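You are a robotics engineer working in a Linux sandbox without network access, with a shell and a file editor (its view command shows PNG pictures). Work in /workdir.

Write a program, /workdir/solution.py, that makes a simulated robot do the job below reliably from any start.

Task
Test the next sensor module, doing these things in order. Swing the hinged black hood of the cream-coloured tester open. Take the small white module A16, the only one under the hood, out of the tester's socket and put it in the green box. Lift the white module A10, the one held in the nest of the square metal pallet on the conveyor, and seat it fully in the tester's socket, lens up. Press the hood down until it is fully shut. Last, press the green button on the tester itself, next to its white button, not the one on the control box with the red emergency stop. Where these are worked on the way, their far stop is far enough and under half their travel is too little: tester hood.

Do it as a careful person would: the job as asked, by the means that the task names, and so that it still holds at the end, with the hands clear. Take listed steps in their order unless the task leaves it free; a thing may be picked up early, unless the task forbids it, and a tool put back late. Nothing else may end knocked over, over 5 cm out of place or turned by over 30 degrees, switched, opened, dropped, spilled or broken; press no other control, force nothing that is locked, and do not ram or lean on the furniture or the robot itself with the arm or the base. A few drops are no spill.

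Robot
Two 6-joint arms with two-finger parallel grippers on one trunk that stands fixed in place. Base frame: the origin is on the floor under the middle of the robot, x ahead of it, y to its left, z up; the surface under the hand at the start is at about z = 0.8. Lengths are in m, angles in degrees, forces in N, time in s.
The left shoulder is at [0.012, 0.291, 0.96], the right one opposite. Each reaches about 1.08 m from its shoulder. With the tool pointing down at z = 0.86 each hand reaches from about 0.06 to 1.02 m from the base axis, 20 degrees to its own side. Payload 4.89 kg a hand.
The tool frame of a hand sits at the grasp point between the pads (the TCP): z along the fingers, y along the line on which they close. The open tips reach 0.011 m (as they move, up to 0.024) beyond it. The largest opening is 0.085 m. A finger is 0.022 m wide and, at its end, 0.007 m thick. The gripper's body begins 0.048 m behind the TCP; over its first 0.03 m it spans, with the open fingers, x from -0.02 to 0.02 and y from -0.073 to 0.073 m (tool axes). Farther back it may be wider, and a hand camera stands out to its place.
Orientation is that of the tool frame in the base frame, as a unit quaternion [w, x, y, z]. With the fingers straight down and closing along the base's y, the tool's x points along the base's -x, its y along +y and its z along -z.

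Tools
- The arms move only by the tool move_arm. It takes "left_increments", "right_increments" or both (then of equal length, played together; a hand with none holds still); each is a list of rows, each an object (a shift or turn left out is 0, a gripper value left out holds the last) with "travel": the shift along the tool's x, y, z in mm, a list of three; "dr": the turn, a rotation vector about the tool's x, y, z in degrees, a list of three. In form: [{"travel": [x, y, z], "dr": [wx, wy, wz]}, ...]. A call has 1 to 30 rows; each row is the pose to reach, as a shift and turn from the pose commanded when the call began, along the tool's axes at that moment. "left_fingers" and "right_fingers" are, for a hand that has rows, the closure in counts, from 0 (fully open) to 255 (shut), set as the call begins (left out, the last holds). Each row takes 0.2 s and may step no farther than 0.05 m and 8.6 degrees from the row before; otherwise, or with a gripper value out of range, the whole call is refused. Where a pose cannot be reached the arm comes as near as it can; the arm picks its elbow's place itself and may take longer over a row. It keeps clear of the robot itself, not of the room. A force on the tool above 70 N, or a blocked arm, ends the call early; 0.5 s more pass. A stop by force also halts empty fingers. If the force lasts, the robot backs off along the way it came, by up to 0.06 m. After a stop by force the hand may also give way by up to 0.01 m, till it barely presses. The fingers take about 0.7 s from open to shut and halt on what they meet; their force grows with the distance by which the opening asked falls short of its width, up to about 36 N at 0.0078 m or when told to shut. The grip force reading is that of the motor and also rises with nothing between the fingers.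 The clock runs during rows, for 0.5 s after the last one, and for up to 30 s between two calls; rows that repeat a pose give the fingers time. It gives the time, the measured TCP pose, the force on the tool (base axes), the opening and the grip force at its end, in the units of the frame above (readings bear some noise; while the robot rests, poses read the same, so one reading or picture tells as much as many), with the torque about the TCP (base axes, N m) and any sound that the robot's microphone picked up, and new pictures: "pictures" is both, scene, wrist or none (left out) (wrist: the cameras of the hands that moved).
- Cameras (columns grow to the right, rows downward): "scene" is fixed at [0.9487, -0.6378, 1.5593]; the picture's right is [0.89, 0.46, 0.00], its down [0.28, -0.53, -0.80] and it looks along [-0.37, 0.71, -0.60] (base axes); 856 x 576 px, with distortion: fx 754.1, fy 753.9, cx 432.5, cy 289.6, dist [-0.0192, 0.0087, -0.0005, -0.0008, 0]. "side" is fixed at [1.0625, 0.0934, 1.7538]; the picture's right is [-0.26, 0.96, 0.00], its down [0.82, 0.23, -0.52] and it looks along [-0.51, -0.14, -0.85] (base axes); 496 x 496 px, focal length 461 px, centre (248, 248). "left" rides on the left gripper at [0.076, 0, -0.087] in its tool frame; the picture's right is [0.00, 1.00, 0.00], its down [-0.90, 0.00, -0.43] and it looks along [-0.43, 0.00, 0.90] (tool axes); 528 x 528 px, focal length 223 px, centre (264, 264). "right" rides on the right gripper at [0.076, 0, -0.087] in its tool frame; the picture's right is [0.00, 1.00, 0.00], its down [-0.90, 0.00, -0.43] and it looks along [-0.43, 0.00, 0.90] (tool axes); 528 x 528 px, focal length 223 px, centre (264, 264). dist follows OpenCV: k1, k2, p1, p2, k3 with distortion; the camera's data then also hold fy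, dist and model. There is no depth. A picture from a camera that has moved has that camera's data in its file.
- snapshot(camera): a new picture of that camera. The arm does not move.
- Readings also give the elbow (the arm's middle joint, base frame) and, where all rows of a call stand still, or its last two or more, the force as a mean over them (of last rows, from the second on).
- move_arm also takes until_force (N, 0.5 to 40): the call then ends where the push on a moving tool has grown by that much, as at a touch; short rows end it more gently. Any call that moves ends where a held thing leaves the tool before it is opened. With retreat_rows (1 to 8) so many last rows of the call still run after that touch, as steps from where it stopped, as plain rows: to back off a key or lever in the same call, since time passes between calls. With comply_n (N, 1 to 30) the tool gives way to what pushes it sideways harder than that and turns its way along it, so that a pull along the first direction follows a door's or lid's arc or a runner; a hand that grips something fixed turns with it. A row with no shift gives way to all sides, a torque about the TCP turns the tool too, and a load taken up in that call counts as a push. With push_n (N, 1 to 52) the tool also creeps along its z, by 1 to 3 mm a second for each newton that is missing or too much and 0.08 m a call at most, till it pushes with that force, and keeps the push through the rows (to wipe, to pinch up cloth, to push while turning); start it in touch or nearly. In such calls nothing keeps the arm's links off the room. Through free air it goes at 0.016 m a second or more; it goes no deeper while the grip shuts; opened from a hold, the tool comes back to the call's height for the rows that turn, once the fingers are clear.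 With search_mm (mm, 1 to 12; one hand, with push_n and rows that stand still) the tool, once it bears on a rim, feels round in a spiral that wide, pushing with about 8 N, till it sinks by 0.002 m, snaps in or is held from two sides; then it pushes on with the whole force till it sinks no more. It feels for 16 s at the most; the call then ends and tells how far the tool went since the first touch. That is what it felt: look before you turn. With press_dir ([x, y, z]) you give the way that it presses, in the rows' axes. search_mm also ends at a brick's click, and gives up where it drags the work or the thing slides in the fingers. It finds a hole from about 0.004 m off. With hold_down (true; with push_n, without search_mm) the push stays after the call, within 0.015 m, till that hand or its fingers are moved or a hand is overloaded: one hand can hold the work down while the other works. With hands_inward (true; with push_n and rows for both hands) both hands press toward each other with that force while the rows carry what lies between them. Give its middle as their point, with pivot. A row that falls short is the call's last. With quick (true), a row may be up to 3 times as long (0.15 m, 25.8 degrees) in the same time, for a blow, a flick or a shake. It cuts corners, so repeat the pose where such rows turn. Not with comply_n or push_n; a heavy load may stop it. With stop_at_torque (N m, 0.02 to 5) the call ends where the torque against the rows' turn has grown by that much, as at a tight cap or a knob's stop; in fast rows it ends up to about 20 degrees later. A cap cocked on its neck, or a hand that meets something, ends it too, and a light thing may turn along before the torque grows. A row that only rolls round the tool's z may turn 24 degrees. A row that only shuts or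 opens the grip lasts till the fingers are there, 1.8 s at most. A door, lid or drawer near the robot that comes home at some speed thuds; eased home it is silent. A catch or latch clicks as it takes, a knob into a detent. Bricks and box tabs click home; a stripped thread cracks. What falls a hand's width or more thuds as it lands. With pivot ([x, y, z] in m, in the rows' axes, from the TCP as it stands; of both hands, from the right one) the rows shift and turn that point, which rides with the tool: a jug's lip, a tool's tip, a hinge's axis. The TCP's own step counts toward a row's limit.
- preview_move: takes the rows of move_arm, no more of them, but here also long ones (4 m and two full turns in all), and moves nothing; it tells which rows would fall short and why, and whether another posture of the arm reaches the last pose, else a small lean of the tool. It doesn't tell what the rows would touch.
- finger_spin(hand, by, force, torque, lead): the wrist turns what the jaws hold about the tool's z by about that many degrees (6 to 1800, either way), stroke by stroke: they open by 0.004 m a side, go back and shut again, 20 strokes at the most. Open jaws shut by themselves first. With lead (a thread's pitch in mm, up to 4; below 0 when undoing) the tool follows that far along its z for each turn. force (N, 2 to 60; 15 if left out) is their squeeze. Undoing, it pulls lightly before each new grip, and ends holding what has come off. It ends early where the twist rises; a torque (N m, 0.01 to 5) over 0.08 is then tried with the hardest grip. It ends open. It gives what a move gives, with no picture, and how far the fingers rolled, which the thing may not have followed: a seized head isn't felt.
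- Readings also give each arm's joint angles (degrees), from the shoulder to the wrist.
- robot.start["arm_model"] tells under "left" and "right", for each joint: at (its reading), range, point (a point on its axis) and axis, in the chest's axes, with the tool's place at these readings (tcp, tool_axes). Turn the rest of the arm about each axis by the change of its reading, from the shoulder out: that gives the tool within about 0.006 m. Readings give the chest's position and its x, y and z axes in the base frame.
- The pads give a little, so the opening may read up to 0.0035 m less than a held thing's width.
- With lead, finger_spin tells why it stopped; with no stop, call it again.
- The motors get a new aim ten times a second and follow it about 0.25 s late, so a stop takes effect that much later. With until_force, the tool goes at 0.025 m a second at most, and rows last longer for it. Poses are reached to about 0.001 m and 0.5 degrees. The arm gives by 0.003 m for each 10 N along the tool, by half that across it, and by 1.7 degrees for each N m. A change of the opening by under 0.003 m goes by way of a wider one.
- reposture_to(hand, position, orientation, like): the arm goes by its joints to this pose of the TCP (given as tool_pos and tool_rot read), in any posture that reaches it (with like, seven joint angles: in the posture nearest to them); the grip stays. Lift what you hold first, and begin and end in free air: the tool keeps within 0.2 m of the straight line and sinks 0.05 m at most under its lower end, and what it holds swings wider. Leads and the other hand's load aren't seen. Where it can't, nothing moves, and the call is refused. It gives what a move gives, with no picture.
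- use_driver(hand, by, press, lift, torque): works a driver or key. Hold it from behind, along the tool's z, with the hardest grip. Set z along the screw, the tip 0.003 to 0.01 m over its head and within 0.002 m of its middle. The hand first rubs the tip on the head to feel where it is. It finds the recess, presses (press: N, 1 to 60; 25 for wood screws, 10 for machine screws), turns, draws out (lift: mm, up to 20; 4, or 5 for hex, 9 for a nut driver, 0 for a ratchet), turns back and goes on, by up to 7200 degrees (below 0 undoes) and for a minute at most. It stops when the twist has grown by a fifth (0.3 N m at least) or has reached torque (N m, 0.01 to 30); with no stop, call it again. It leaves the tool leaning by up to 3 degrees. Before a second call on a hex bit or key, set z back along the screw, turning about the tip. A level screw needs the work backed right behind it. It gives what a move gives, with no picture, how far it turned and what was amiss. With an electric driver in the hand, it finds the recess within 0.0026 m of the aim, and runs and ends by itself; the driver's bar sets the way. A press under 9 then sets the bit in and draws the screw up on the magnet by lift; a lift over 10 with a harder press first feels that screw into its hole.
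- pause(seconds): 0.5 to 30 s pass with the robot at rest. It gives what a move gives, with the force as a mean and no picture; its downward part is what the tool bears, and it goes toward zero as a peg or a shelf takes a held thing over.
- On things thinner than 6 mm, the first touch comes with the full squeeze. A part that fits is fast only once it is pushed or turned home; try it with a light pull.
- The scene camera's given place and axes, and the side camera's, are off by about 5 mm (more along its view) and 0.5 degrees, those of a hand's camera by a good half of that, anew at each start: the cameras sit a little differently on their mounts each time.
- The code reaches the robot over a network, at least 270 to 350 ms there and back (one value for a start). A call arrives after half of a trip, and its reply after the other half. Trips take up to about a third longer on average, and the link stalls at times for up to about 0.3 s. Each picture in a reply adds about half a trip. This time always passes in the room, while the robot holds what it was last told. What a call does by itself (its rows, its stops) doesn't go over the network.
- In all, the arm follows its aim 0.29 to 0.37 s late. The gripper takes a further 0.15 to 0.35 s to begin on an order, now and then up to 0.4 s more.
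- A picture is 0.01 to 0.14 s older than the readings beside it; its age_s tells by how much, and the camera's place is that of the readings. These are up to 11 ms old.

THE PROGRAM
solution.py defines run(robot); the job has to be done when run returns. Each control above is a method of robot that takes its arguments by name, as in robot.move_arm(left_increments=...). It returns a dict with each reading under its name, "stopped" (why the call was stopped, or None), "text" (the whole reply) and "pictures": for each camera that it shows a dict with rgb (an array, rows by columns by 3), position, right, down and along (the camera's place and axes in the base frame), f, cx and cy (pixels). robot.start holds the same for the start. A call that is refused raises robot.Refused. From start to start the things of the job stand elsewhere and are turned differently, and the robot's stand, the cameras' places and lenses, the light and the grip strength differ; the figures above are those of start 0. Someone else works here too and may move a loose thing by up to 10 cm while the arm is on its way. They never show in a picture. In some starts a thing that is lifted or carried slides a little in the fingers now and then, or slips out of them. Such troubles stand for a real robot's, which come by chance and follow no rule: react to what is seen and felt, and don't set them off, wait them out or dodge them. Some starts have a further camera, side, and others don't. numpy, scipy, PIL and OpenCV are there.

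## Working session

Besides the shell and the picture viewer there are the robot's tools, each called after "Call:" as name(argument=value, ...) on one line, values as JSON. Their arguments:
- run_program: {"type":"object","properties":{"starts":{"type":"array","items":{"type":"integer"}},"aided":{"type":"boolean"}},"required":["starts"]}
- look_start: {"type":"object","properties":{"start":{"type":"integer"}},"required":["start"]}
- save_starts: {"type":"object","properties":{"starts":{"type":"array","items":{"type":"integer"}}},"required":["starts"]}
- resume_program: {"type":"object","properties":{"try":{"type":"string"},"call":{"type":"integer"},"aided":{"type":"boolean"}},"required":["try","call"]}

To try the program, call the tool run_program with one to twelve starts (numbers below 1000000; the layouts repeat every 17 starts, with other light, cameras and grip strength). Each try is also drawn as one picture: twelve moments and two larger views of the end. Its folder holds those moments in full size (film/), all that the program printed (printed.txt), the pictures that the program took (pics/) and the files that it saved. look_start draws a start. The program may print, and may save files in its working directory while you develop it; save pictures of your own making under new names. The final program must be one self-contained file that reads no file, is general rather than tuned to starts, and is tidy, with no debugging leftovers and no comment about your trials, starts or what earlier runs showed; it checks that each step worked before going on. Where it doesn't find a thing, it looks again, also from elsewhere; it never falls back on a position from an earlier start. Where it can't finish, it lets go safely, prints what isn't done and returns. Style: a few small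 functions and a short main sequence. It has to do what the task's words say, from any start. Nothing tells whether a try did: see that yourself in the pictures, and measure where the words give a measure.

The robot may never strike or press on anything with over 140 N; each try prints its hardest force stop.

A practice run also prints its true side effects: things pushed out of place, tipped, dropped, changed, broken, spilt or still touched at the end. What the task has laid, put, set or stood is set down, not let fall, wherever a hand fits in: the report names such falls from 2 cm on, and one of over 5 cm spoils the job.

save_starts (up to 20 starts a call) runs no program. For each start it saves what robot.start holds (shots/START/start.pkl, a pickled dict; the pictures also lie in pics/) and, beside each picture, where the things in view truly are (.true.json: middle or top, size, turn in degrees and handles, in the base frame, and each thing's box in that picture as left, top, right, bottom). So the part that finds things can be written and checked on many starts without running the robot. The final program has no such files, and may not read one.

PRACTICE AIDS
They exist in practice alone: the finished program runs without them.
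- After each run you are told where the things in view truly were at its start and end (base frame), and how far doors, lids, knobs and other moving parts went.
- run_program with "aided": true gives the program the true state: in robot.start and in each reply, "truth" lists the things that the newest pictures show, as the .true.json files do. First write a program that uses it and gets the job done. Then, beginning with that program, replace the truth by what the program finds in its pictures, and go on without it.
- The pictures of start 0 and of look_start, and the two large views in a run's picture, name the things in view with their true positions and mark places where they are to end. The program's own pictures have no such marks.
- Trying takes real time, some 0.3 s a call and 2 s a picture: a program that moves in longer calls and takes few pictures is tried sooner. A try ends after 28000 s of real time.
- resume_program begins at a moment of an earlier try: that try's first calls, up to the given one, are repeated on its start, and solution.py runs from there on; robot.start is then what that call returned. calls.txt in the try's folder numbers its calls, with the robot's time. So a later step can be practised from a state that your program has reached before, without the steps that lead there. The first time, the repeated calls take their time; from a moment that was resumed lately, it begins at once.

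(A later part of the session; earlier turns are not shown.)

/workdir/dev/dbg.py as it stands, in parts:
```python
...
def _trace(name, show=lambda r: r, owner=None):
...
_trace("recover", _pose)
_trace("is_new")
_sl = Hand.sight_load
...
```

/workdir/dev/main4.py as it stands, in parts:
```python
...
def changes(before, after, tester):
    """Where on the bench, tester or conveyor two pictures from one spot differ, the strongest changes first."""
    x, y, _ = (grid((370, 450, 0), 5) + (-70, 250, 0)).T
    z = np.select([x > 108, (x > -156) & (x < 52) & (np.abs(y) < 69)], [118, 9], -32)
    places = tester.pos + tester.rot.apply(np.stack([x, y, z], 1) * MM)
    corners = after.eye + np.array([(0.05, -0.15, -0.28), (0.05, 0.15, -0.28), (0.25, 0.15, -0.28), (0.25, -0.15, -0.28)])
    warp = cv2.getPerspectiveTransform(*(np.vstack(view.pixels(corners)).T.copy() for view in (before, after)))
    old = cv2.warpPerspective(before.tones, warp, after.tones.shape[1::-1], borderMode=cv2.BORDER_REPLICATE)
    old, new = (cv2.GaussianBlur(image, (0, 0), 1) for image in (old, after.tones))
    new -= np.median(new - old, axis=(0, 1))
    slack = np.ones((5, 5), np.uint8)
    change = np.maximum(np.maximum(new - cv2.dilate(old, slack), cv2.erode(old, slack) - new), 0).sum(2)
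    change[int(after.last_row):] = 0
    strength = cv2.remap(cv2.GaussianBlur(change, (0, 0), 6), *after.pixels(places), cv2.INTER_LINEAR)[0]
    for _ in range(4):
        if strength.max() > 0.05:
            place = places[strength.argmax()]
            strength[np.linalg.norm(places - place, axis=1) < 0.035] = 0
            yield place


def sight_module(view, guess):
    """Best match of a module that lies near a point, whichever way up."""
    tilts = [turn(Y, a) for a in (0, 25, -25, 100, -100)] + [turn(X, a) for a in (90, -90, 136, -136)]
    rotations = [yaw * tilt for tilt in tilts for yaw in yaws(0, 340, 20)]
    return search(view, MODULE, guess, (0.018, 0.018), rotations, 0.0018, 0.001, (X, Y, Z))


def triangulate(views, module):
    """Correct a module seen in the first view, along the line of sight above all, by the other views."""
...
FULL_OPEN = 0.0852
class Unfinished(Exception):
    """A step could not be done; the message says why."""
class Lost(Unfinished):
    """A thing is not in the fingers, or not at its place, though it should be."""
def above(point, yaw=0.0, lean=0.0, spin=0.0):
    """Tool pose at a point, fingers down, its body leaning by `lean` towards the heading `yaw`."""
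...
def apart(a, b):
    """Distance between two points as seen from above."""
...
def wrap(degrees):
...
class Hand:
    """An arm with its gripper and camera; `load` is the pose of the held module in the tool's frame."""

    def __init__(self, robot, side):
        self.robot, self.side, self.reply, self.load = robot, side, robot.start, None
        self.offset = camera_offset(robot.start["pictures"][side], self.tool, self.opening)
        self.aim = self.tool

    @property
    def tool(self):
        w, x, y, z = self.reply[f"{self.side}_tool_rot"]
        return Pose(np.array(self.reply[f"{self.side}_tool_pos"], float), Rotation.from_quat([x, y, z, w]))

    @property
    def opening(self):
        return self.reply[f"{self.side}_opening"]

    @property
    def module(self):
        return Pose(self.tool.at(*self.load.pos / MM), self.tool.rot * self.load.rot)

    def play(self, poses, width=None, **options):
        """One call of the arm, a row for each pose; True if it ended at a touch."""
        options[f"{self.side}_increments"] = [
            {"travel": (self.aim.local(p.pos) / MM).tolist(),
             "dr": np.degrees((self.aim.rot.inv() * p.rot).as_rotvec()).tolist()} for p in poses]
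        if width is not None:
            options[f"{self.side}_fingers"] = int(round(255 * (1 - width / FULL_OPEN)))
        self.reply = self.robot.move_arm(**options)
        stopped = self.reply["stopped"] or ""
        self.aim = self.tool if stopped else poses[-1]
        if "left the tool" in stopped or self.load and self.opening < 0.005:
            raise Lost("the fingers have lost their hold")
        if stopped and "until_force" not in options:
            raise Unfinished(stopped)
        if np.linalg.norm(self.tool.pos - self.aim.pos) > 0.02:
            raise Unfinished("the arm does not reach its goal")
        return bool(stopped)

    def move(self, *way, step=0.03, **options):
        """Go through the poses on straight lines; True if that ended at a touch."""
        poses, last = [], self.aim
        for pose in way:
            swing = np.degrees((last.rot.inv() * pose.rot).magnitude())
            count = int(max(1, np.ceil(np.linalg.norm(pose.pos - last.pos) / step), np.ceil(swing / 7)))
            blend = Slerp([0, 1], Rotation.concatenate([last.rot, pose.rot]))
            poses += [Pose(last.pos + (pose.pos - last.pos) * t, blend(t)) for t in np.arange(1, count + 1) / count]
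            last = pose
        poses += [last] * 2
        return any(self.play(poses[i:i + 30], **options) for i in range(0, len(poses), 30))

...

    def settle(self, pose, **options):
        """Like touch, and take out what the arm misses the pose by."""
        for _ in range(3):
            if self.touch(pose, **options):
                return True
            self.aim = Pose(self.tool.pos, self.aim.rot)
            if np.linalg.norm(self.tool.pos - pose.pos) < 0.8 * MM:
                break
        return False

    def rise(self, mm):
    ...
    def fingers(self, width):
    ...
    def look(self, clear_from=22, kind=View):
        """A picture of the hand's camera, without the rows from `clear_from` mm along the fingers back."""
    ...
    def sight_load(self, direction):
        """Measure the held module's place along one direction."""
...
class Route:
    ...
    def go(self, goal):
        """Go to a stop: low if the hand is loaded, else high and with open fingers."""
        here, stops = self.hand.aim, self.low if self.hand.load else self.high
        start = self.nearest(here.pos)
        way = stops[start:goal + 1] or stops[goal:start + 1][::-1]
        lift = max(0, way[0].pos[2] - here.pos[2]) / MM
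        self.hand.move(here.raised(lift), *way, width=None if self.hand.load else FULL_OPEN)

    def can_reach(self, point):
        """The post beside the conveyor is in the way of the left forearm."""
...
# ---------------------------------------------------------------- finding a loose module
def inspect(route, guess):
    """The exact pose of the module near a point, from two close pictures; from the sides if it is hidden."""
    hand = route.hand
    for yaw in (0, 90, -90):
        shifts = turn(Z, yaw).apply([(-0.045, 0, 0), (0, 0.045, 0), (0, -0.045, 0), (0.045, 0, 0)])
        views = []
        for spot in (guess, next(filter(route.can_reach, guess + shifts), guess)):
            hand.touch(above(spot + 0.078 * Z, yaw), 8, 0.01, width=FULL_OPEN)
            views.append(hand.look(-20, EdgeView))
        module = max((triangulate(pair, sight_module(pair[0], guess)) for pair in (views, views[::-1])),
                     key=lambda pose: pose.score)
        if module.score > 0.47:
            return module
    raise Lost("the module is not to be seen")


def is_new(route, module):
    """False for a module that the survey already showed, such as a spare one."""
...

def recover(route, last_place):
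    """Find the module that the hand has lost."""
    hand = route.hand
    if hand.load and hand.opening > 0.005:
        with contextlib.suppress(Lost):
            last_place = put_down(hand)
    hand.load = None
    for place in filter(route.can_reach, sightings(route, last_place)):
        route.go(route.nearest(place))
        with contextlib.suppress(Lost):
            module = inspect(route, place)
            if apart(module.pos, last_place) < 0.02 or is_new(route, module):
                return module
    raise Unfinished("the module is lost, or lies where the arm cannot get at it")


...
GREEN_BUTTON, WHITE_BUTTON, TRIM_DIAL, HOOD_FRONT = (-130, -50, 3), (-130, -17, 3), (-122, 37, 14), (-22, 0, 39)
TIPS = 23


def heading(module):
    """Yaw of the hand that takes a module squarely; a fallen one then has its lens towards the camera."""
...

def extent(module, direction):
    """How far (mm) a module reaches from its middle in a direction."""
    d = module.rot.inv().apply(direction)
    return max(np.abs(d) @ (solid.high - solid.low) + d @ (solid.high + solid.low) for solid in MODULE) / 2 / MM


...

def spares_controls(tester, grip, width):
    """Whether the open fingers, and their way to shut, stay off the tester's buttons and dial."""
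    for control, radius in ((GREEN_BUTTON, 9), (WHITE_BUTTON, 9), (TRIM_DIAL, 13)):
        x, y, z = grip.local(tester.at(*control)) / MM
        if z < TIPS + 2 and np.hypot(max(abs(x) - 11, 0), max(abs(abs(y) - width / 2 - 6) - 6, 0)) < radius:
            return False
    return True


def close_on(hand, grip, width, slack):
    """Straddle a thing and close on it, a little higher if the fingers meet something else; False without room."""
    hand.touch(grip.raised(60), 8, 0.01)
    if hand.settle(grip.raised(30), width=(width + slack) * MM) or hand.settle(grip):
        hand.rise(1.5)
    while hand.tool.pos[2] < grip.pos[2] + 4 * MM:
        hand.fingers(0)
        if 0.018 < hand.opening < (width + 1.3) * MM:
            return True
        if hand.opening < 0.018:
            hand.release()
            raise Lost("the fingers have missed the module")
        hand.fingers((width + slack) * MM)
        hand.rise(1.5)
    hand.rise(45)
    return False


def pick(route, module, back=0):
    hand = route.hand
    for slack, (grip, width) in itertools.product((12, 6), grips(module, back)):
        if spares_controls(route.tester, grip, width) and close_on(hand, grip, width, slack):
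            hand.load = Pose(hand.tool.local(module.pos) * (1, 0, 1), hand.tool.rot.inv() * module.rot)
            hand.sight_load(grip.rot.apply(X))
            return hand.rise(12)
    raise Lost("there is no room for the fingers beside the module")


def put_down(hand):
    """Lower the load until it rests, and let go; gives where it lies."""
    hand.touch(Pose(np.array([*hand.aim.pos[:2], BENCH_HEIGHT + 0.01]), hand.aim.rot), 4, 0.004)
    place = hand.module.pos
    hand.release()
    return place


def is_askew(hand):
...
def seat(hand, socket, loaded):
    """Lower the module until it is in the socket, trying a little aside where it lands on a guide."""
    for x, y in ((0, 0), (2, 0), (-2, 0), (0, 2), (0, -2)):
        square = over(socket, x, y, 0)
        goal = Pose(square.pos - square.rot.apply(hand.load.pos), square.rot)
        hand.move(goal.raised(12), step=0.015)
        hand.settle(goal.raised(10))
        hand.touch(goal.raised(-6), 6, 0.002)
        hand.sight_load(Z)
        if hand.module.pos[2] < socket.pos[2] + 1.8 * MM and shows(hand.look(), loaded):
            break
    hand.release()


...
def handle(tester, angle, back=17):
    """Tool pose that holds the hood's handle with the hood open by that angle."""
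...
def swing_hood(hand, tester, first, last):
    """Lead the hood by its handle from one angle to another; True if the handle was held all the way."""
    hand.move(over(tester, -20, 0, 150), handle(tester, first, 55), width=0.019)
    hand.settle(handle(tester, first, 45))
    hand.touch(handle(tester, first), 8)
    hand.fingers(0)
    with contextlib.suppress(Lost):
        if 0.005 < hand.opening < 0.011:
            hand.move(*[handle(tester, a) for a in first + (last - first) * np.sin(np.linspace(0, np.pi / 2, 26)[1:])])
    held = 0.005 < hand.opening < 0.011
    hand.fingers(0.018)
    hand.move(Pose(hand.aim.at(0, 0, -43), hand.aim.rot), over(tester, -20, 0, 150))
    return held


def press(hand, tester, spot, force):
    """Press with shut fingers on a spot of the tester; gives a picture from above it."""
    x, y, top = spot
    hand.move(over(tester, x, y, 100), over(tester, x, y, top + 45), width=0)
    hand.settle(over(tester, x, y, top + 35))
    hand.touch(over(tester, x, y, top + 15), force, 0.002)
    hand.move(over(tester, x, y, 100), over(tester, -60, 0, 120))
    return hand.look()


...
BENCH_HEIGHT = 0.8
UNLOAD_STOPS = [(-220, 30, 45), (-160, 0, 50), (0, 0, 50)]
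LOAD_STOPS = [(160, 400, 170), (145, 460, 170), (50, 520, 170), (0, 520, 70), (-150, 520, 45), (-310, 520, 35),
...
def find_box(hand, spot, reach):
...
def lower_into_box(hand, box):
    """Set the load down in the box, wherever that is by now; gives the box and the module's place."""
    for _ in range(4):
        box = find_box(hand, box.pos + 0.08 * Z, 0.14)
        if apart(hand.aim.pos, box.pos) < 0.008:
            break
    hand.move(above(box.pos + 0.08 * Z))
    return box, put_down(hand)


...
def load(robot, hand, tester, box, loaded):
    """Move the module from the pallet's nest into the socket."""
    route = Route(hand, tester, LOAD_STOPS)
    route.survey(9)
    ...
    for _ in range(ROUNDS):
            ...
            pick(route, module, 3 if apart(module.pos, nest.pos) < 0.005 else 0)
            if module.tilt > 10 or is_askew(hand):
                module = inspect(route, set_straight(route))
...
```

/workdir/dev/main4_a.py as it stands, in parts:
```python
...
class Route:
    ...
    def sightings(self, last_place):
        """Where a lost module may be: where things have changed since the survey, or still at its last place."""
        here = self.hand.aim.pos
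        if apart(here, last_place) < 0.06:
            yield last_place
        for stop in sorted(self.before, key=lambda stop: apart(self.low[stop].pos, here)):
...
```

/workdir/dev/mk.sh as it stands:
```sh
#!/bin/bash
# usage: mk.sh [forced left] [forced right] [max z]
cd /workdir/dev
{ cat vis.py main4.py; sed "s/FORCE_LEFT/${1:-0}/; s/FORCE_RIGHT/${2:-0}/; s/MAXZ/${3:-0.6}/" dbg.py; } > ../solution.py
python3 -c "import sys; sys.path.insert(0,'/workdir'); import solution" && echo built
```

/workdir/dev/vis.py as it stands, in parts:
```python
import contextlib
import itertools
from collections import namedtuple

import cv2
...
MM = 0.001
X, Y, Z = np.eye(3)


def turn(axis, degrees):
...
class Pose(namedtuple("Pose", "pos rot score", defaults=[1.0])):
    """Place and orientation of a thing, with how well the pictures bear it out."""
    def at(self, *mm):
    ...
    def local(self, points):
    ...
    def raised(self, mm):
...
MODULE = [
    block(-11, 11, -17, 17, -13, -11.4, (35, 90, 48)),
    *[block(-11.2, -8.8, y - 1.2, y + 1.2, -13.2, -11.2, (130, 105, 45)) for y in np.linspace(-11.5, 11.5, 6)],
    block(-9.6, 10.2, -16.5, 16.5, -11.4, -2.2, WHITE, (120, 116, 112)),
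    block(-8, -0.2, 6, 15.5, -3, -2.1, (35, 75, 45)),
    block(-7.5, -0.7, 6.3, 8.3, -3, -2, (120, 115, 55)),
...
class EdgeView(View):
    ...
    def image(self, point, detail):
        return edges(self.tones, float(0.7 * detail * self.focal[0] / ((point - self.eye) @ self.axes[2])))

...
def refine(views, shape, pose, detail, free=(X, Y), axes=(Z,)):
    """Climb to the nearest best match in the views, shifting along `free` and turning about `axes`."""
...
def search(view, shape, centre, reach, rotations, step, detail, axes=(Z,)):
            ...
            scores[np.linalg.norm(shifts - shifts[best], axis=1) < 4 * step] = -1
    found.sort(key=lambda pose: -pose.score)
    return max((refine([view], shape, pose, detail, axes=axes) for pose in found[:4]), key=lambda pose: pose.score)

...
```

View /workdir/dev/a.png

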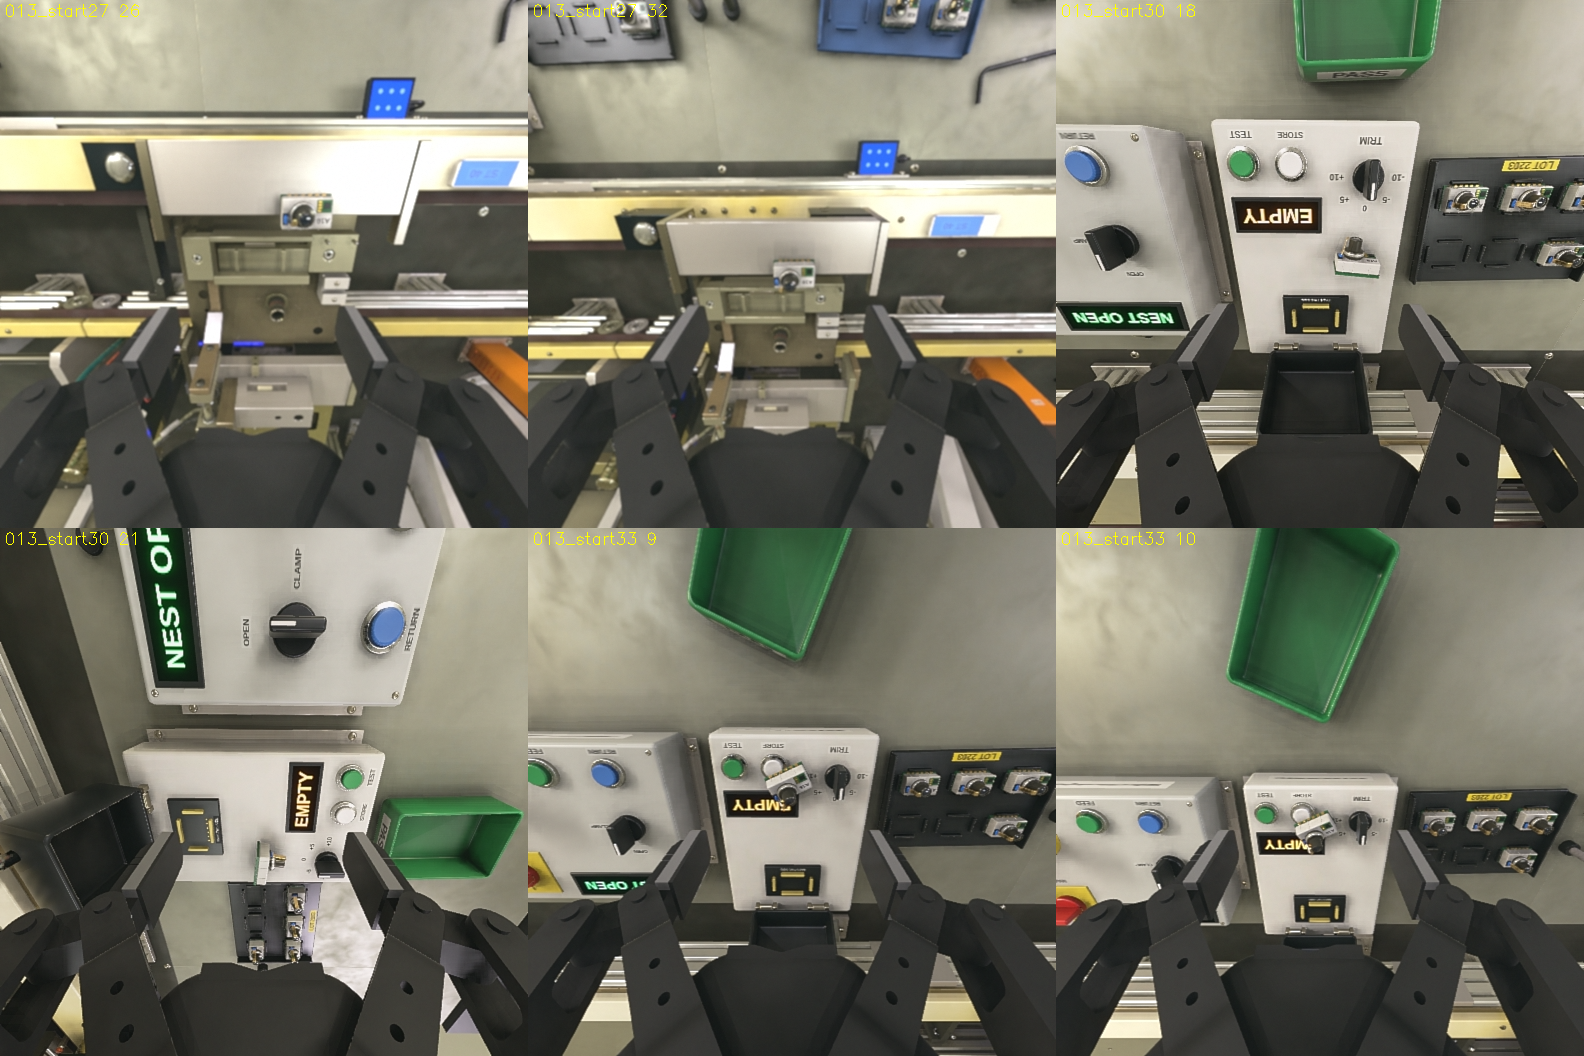

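```bash
cd /workdir/dev; cp main4.py main5.py; python3 - <<'E'
s=open('main5.py').read()
def rep(a,b,n=1):
    global s
    assert s.count(a)==n,(s.count(a),a)
    s=s.replace(a,b)
def between(a,b,new):
    global s
    i=s.index(a); j=s.index(b,i)
    s=s[:i]+new+s[j:]

rep("""    z = np.select([x > 108, (x > -156) & (x < 52) & (np.abs(y) < 69)], [118, 9], -32)
""","""    on_cover, on_tester = (np.abs(x - 150) < 35) & (np.abs(y - 390) < 85), (np.abs(x + 52) < 104) & (np.abs(y) < 69)
    z = np.select([on_cover, x > 108, on_tester], [138, 112, 9], -32)
""")

# hand
between("    def play(self","    def move(self",'''    @property
    def sag(self):
        """By how much (mm) the load hangs lower than in the usual grip."""
        return max(0, (self.tool.pos[2] - outline(self.module)[:, 2].min()) / MM - 28) if self.load else 0

    def play(self, poses, width=None, **options):
        """One call of the arm, a row for each pose; True if it was stopped early."""
        options[f"{self.side}_increments"] = [
            {"travel": (self.aim.local(p.pos) / MM).tolist(),
             "dr": np.degrees((self.aim.rot.inv() * p.rot).as_rotvec()).tolist()} for p in poses]
        if width is not None:
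            options[f"{self.side}_fingers"] = int(round(255 * (1 - width / FULL_OPEN)))
        self.reply = self.robot.move_arm(**options)
        stopped = self.reply["stopped"] or ""
        self.aim = self.tool if stopped else poses[-1]
        if "left the tool" in stopped or self.load and self.opening < 0.005:
            raise Lost("the fingers have lost their hold")
        if np.linalg.norm(self.tool.pos - self.aim.pos) > 0.02:
            raise Unfinished("the arm does not reach its goal")
        return bool(stopped)

''')
between("    def move(self","    def settle(self",'''    def follow(self, way, step, **options):
        """Go through the poses on straight lines; True if the arm was stopped on the way."""
        poses, last = [], self.aim
        for pose in way:
            swing = np.degrees((last.rot.inv() * pose.rot).magnitude())
            count = int(max(1, np.ceil(np.linalg.norm(pose.pos - last.pos) / step), np.ceil(swing / 7)))
            blend = Slerp([0, 1], Rotation.concatenate([last.rot, pose.rot]))
            poses += [Pose(last.pos + (pose.pos - last.pos) * t, blend(t)) for t in np.arange(1, count + 1) / count]
            last = pose
        poses += [last] * 2
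        return any(self.play(poses[i:i + 30], **options) for i in range(0, len(poses), 30))

    def move(self, *way, step=0.03, **options):
        if self.follow(way, step, **options):
            raise Unfinished("something is in the arm's way")

    def touch(self, *way, force=5, step=0.005, **options):
        """Go slowly through the poses; True if the hand met something on the way and stopped there."""
        return self.follow(way, step, until_force=force, **options)

''')
rep("""        here, stops = self.hand.aim, self.low if self.hand.load else self.high
""","""        here = self.hand.aim
        stops = [stop.raised(self.hand.sag) for stop in self.low] if self.hand.load else self.high
""")

between("def inspect(","def recover(",'''def inspect(route, guess, recentre=True):
    """The exact pose of the module near a point, from two close pictures; from the sides if it is hidden."""
    hand = route.hand
    for yaw in (0, 80, -80):
        shifts = turn(Z, yaw).apply([(-0.045, 0, 0), (0, 0.045, 0), (0, -0.045, 0), (0.045, 0, 0)])
        views = []
        for spot in (guess, next(filter(route.can_reach, guess + shifts), guess)):
            hand.touch(above(spot + 0.078 * Z, yaw), force=8, step=0.01, width=FULL_OPEN)
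            views.append(hand.look(-20, EdgeView))
        module = max((triangulate(pair, sight_module(pair[0], guess)) for pair in (views, views[::-1])), key=SCORE)
        if module.score > 0.47:
            off_centre = np.linalg.norm(module.pos - guess) > 0.015 and route.can_reach(module.pos)
            return inspect(route, module.pos, False) if recentre and off_centre else module
    raise Lost("the module is not to be seen")


def is_missed(route, module, last_place):
    """Whether a module can be the lost one; the spare ones lie where the survey showed them."""
    return apart(module.pos, last_place) < 0.02 or all(
        refine([view], MODULE, module, 0.001).score < module.score - 0.12 for view in route.before.values())


def sightings(route, last_place):
    """Where a lost module may be, clear matches first: where things differ from the survey, or at its last place."""
    here, doubtful = route.hand.aim.pos, []
    for stop in sorted(route.before, key=lambda stop: apart(route.low[stop].pos, here)):
        route.go(stop)
        view = route.hand.look(-20, EdgeView)
        places = list(changes(route.before[stop], view, route.tester))
        if apart(route.low[stop].pos, last_place) < 0.15:
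            places.append(last_place)
        for module in sorted((sight_module(view, place) for place in places), key=SCORE, reverse=True):
            if module.score > 0.3 and is_missed(route, module, last_place):
                if module.score > 0.5:
                    yield module.pos
                else:
                    doubtful.append(module)
    yield from (module.pos for module in sorted(doubtful, key=SCORE, reverse=True)[:5])
    yield last_place


''')
rep("if apart(module.pos, last_place) < 0.02 or is_new(route, module):\n                return module","if is_missed(route, module, last_place):\n                return module")

rep("TIPS = 23\n","TIPS = 24\n")
between("def extent(","def spares_controls(",'''def grip_on(module, angle, clearance, back):
    """Tool pose and width (mm) to take a module: `clearance` mm above its foot or, with None, by its top."""
    lean = 20 if module.tilt > 100 and angle == 0 else 0
    tool, points = above(module.pos, wrap(heading(module) + angle), -lean), outline(module)
    x, y, z = tool.local(points).T / MM
    if clearance is None:
        depth = z.min() + 9
        x, y = x[z < depth], y[z < depth]
    else:
        foot = (module.pos[2] - points[:, 2].min()) / MM
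        x, depth = np.array([back]), (foot - clearance - 11 * np.sin(np.radians(lean))) / np.cos(np.radians(lean))
    return Pose(tool.at((x.min() + x.max()) / 2, (y.min() + y.max()) / 2, depth - TIPS), tool.rot), np.ptp(y)


''')
between("def close_on(","def put_down(",'''def close_on(hand, grip, width, slack):
    """Straddle a thing and close on it, a little higher if the fingers meet something else; True if it is held."""
    hand.touch(above(grip.raised(60).pos), grip.raised(60), force=8, step=0.01)
    if hand.settle(grip.raised(30), width=(width + slack) * MM) or hand.settle(grip):
        hand.rise(1.5)
    while hand.tool.pos[2] < grip.pos[2] + 4 * MM:
        hand.fingers(0)
        opening = hand.opening / MM
        if width / 2 < opening < width + 1.3:
            return True
        hand.fingers((width + slack) * MM)
        if opening < width:
            break
        hand.rise(1.5)
    hand.rise(45)
    return False


def pick(route, module, back=0):
    """Take a module with the first grip for which there is room, `back` mm behind its middle."""
    hand = route.hand
    low = 4.4 if apart(module.pos, route.tester.pos) < 0.01 else 3  # the socket's guides are 3 mm high
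    for (clearance, slack), angle in itertools.product(((low, 12), (None, 12), (low, 6)), (0, 180, 90, -90)):
        grip, width = grip_on(module, angle, clearance, back)
        if abs(grip.yaw) < 100 and spares_controls(route.tester, grip, width):
            if close_on(hand, grip, width, slack):
                hand.load = Pose(hand.tool.local(module.pos) * (1, 0, 1), hand.tool.rot.inv() * module.rot)
                hand.sight_load(grip.rot.apply(X))
                return hand.rise(12)
            module = inspect(route, module.pos)
    raise Lost("there is no room for the fingers beside the module")


''')
rep("hand.aim.rot), 4, 0.004)","hand.aim.rot), force=4, step=0.004)")
rep("hand.touch(goal.raised(-6), 6, 0.002)","hand.touch(goal.raised(-6), force=6, step=0.002)")
rep("hand.touch(handle(tester, first), 8)","hand.touch(handle(tester, first), force=8)")
rep("top + 15), force, 0.002)","top + 15), force=force, step=0.002)")
rep("UNLOAD_STOPS = [(-220, 30, 45), (-160, 0, 50), (0, 0, 50)]","UNLOAD_STOPS = [(-220, 30, 31), (-165, 0, 42), (0, 0, 45)]")
rep("""    for _ in range(4):
        box = find_box(hand, box.pos + 0.08 * Z, 0.14)
""","""    height = (75 + hand.sag) * MM * Z
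    for _ in range(4):
        box = find_box(hand, box.pos + height, 0.14)
""")
rep("hand.move(above(box.pos + 0.08 * Z))","hand.move(above(box.pos + height))")
rep("if module.tilt > 10 or is_askew(hand):","if hand.module.tilt > 10 or is_askew(hand):")
rep('''def sight_module(view, guess):''','''def outline(module):
    """Points all over a module."""
    lattices = [np.meshgrid(*np.linspace(solid.low, solid.high, 9).T) for solid in MODULE]
    return module.pos + module.rot.apply(np.moveaxis(lattices, 1, -1).reshape(-1, 3))


def sight_module(view, guess):''')
open('main5.py','w').write(s)

s=open('vis.py').read()
rep("import itertools\n","import itertools\nimport operator\n")
rep("X, Y, Z = np.eye(3)\n","X, Y, Z = np.eye(3)\nSCORE = operator.attrgetter(\"score\")\n")
rep("found.sort(key=lambda pose: -pose.score)","found.sort(key=SCORE, reverse=True)")
rep("for pose in found[:4]), key=lambda pose: pose.score)","for pose in found[:4]), key=SCORE)")
rep("/ ((point - self.eye) @ self.axes[2])))","/ max((point - self.eye) @ self.axes[2], 0.05)))")
open('vis.py','w').write(s)
s=open('dbg.py').read()
rep('_trace("is_new")','_trace("is_missed")')
open('dbg.py','w').write(s)
E
sed -i 's/main4.py/main5.py/' mk.sh; ./mk.sh 2 1 0.6
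cat > t20.py <<'E'
import sys; sys.path.insert(0,'/workdir')
from solution import *
np.set_printoptions(suppress=True, precision=1)
def show(name, m, back=0):
    print(name)
    for c in (3, None):
        for a in (0,180,90,-90):
            g,w=grip_on(m,a,c,back)
            if abs(g.yaw)<100: print('  ',c,a,(g.pos-m.pos)/MM,'yaw %.0f w %.1f'%(g.yaw,w), spares_controls(Pose(np.array([.622,-.055,.844]),turn(Z,0)),g,w))
P=np.array([0.7,0.3,0.857])
show('upright',Pose(P,turn(Z,0)),3)
show('side',Pose(P,turn(Y,-100)))
show('upside',Pose(P,turn(X,136)))
show('s33',Pose(np.array([0.5057,-0.0581,0.8563]),turn(Z,26)*turn(Y,23)))
show('s33b',Pose(np.array([0.5057,-0.0581,0.8563]),turn(Z,26)*turn(X,-23)))
E
python3 t20.py
```

```text
built
upright
   3 0 [-3.   0.  13.8] yaw -0 w 34.0 True
   3 90 [-0.1 -3.  13.8] yaw 90 w 22.2 True
   3 -90 [-0.1  3.  13.8] yaw -90 w 22.2 True
   None 0 [ 0.  -3.7 28.5] yaw -0 w 9.6 True
   None 90 [ 0.  -3.7 28.5] yaw 90 w 9.6 True
   None -90 [ 0.  -3.7 28.5] yaw -90 w 9.6 True
side
   3 0 [ 0.   0.  17.9] yaw -0 w 34.0 True
   3 90 [ 0.4  0.  17.9] yaw 90 w 29.1 True
   3 -90 [ 0.4  0.  17.9] yaw -90 w 29.1 True
   None 0 [ 4.   0.  28.1] yaw -0 w 34.0 True
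   None 90 [ 4.   0.  28.1] yaw 90 w 16.7 True
   None -90 [ 4.   0.  28.1] yaw -90 w 16.7 True
upside
   3 0 [-0.1 -5.  13.7] yaw 90 w 22.2 True
   3 180 [-0.1  0.  11.4] yaw -90 w 22.2 True
   3 -90 [ 0.   5.5 11.4] yaw -0 w 31.6 True
   None 0 [ -0.1 -10.6  34.4] yaw 90 w 22.2 True
   None 180 [-0.1 -2.2 36.2] yaw -90 w 22.2 True
   None -90 [-0.1 -2.2 36.2] yaw -0 w 16.3 True
s33
   3 0 [ 0.   0.  10.7] yaw 26 w 34.0 False
   3 -90 [-2.6 -1.3 10.7] yaw -64 w 25.2 False
   None 0 [ 3.1 -2.6 29.3] yaw 26 w 16.0 True
   None -90 [ 3.1 -2.6 29.3] yaw -64 w 16.1 True
s33b
   3 0 [ 1.4 -2.9  8.4] yaw 26 w 35.1 False
   3 -90 [-0.1 -0.   8.4] yaw -64 w 22.2 False
   None 0 [ 0.8 -1.6 30.7] yaw 26 w 16.1 True
   None -90 [ 0.8 -1.6 30.7] yaw -64 w 16.0 True
```

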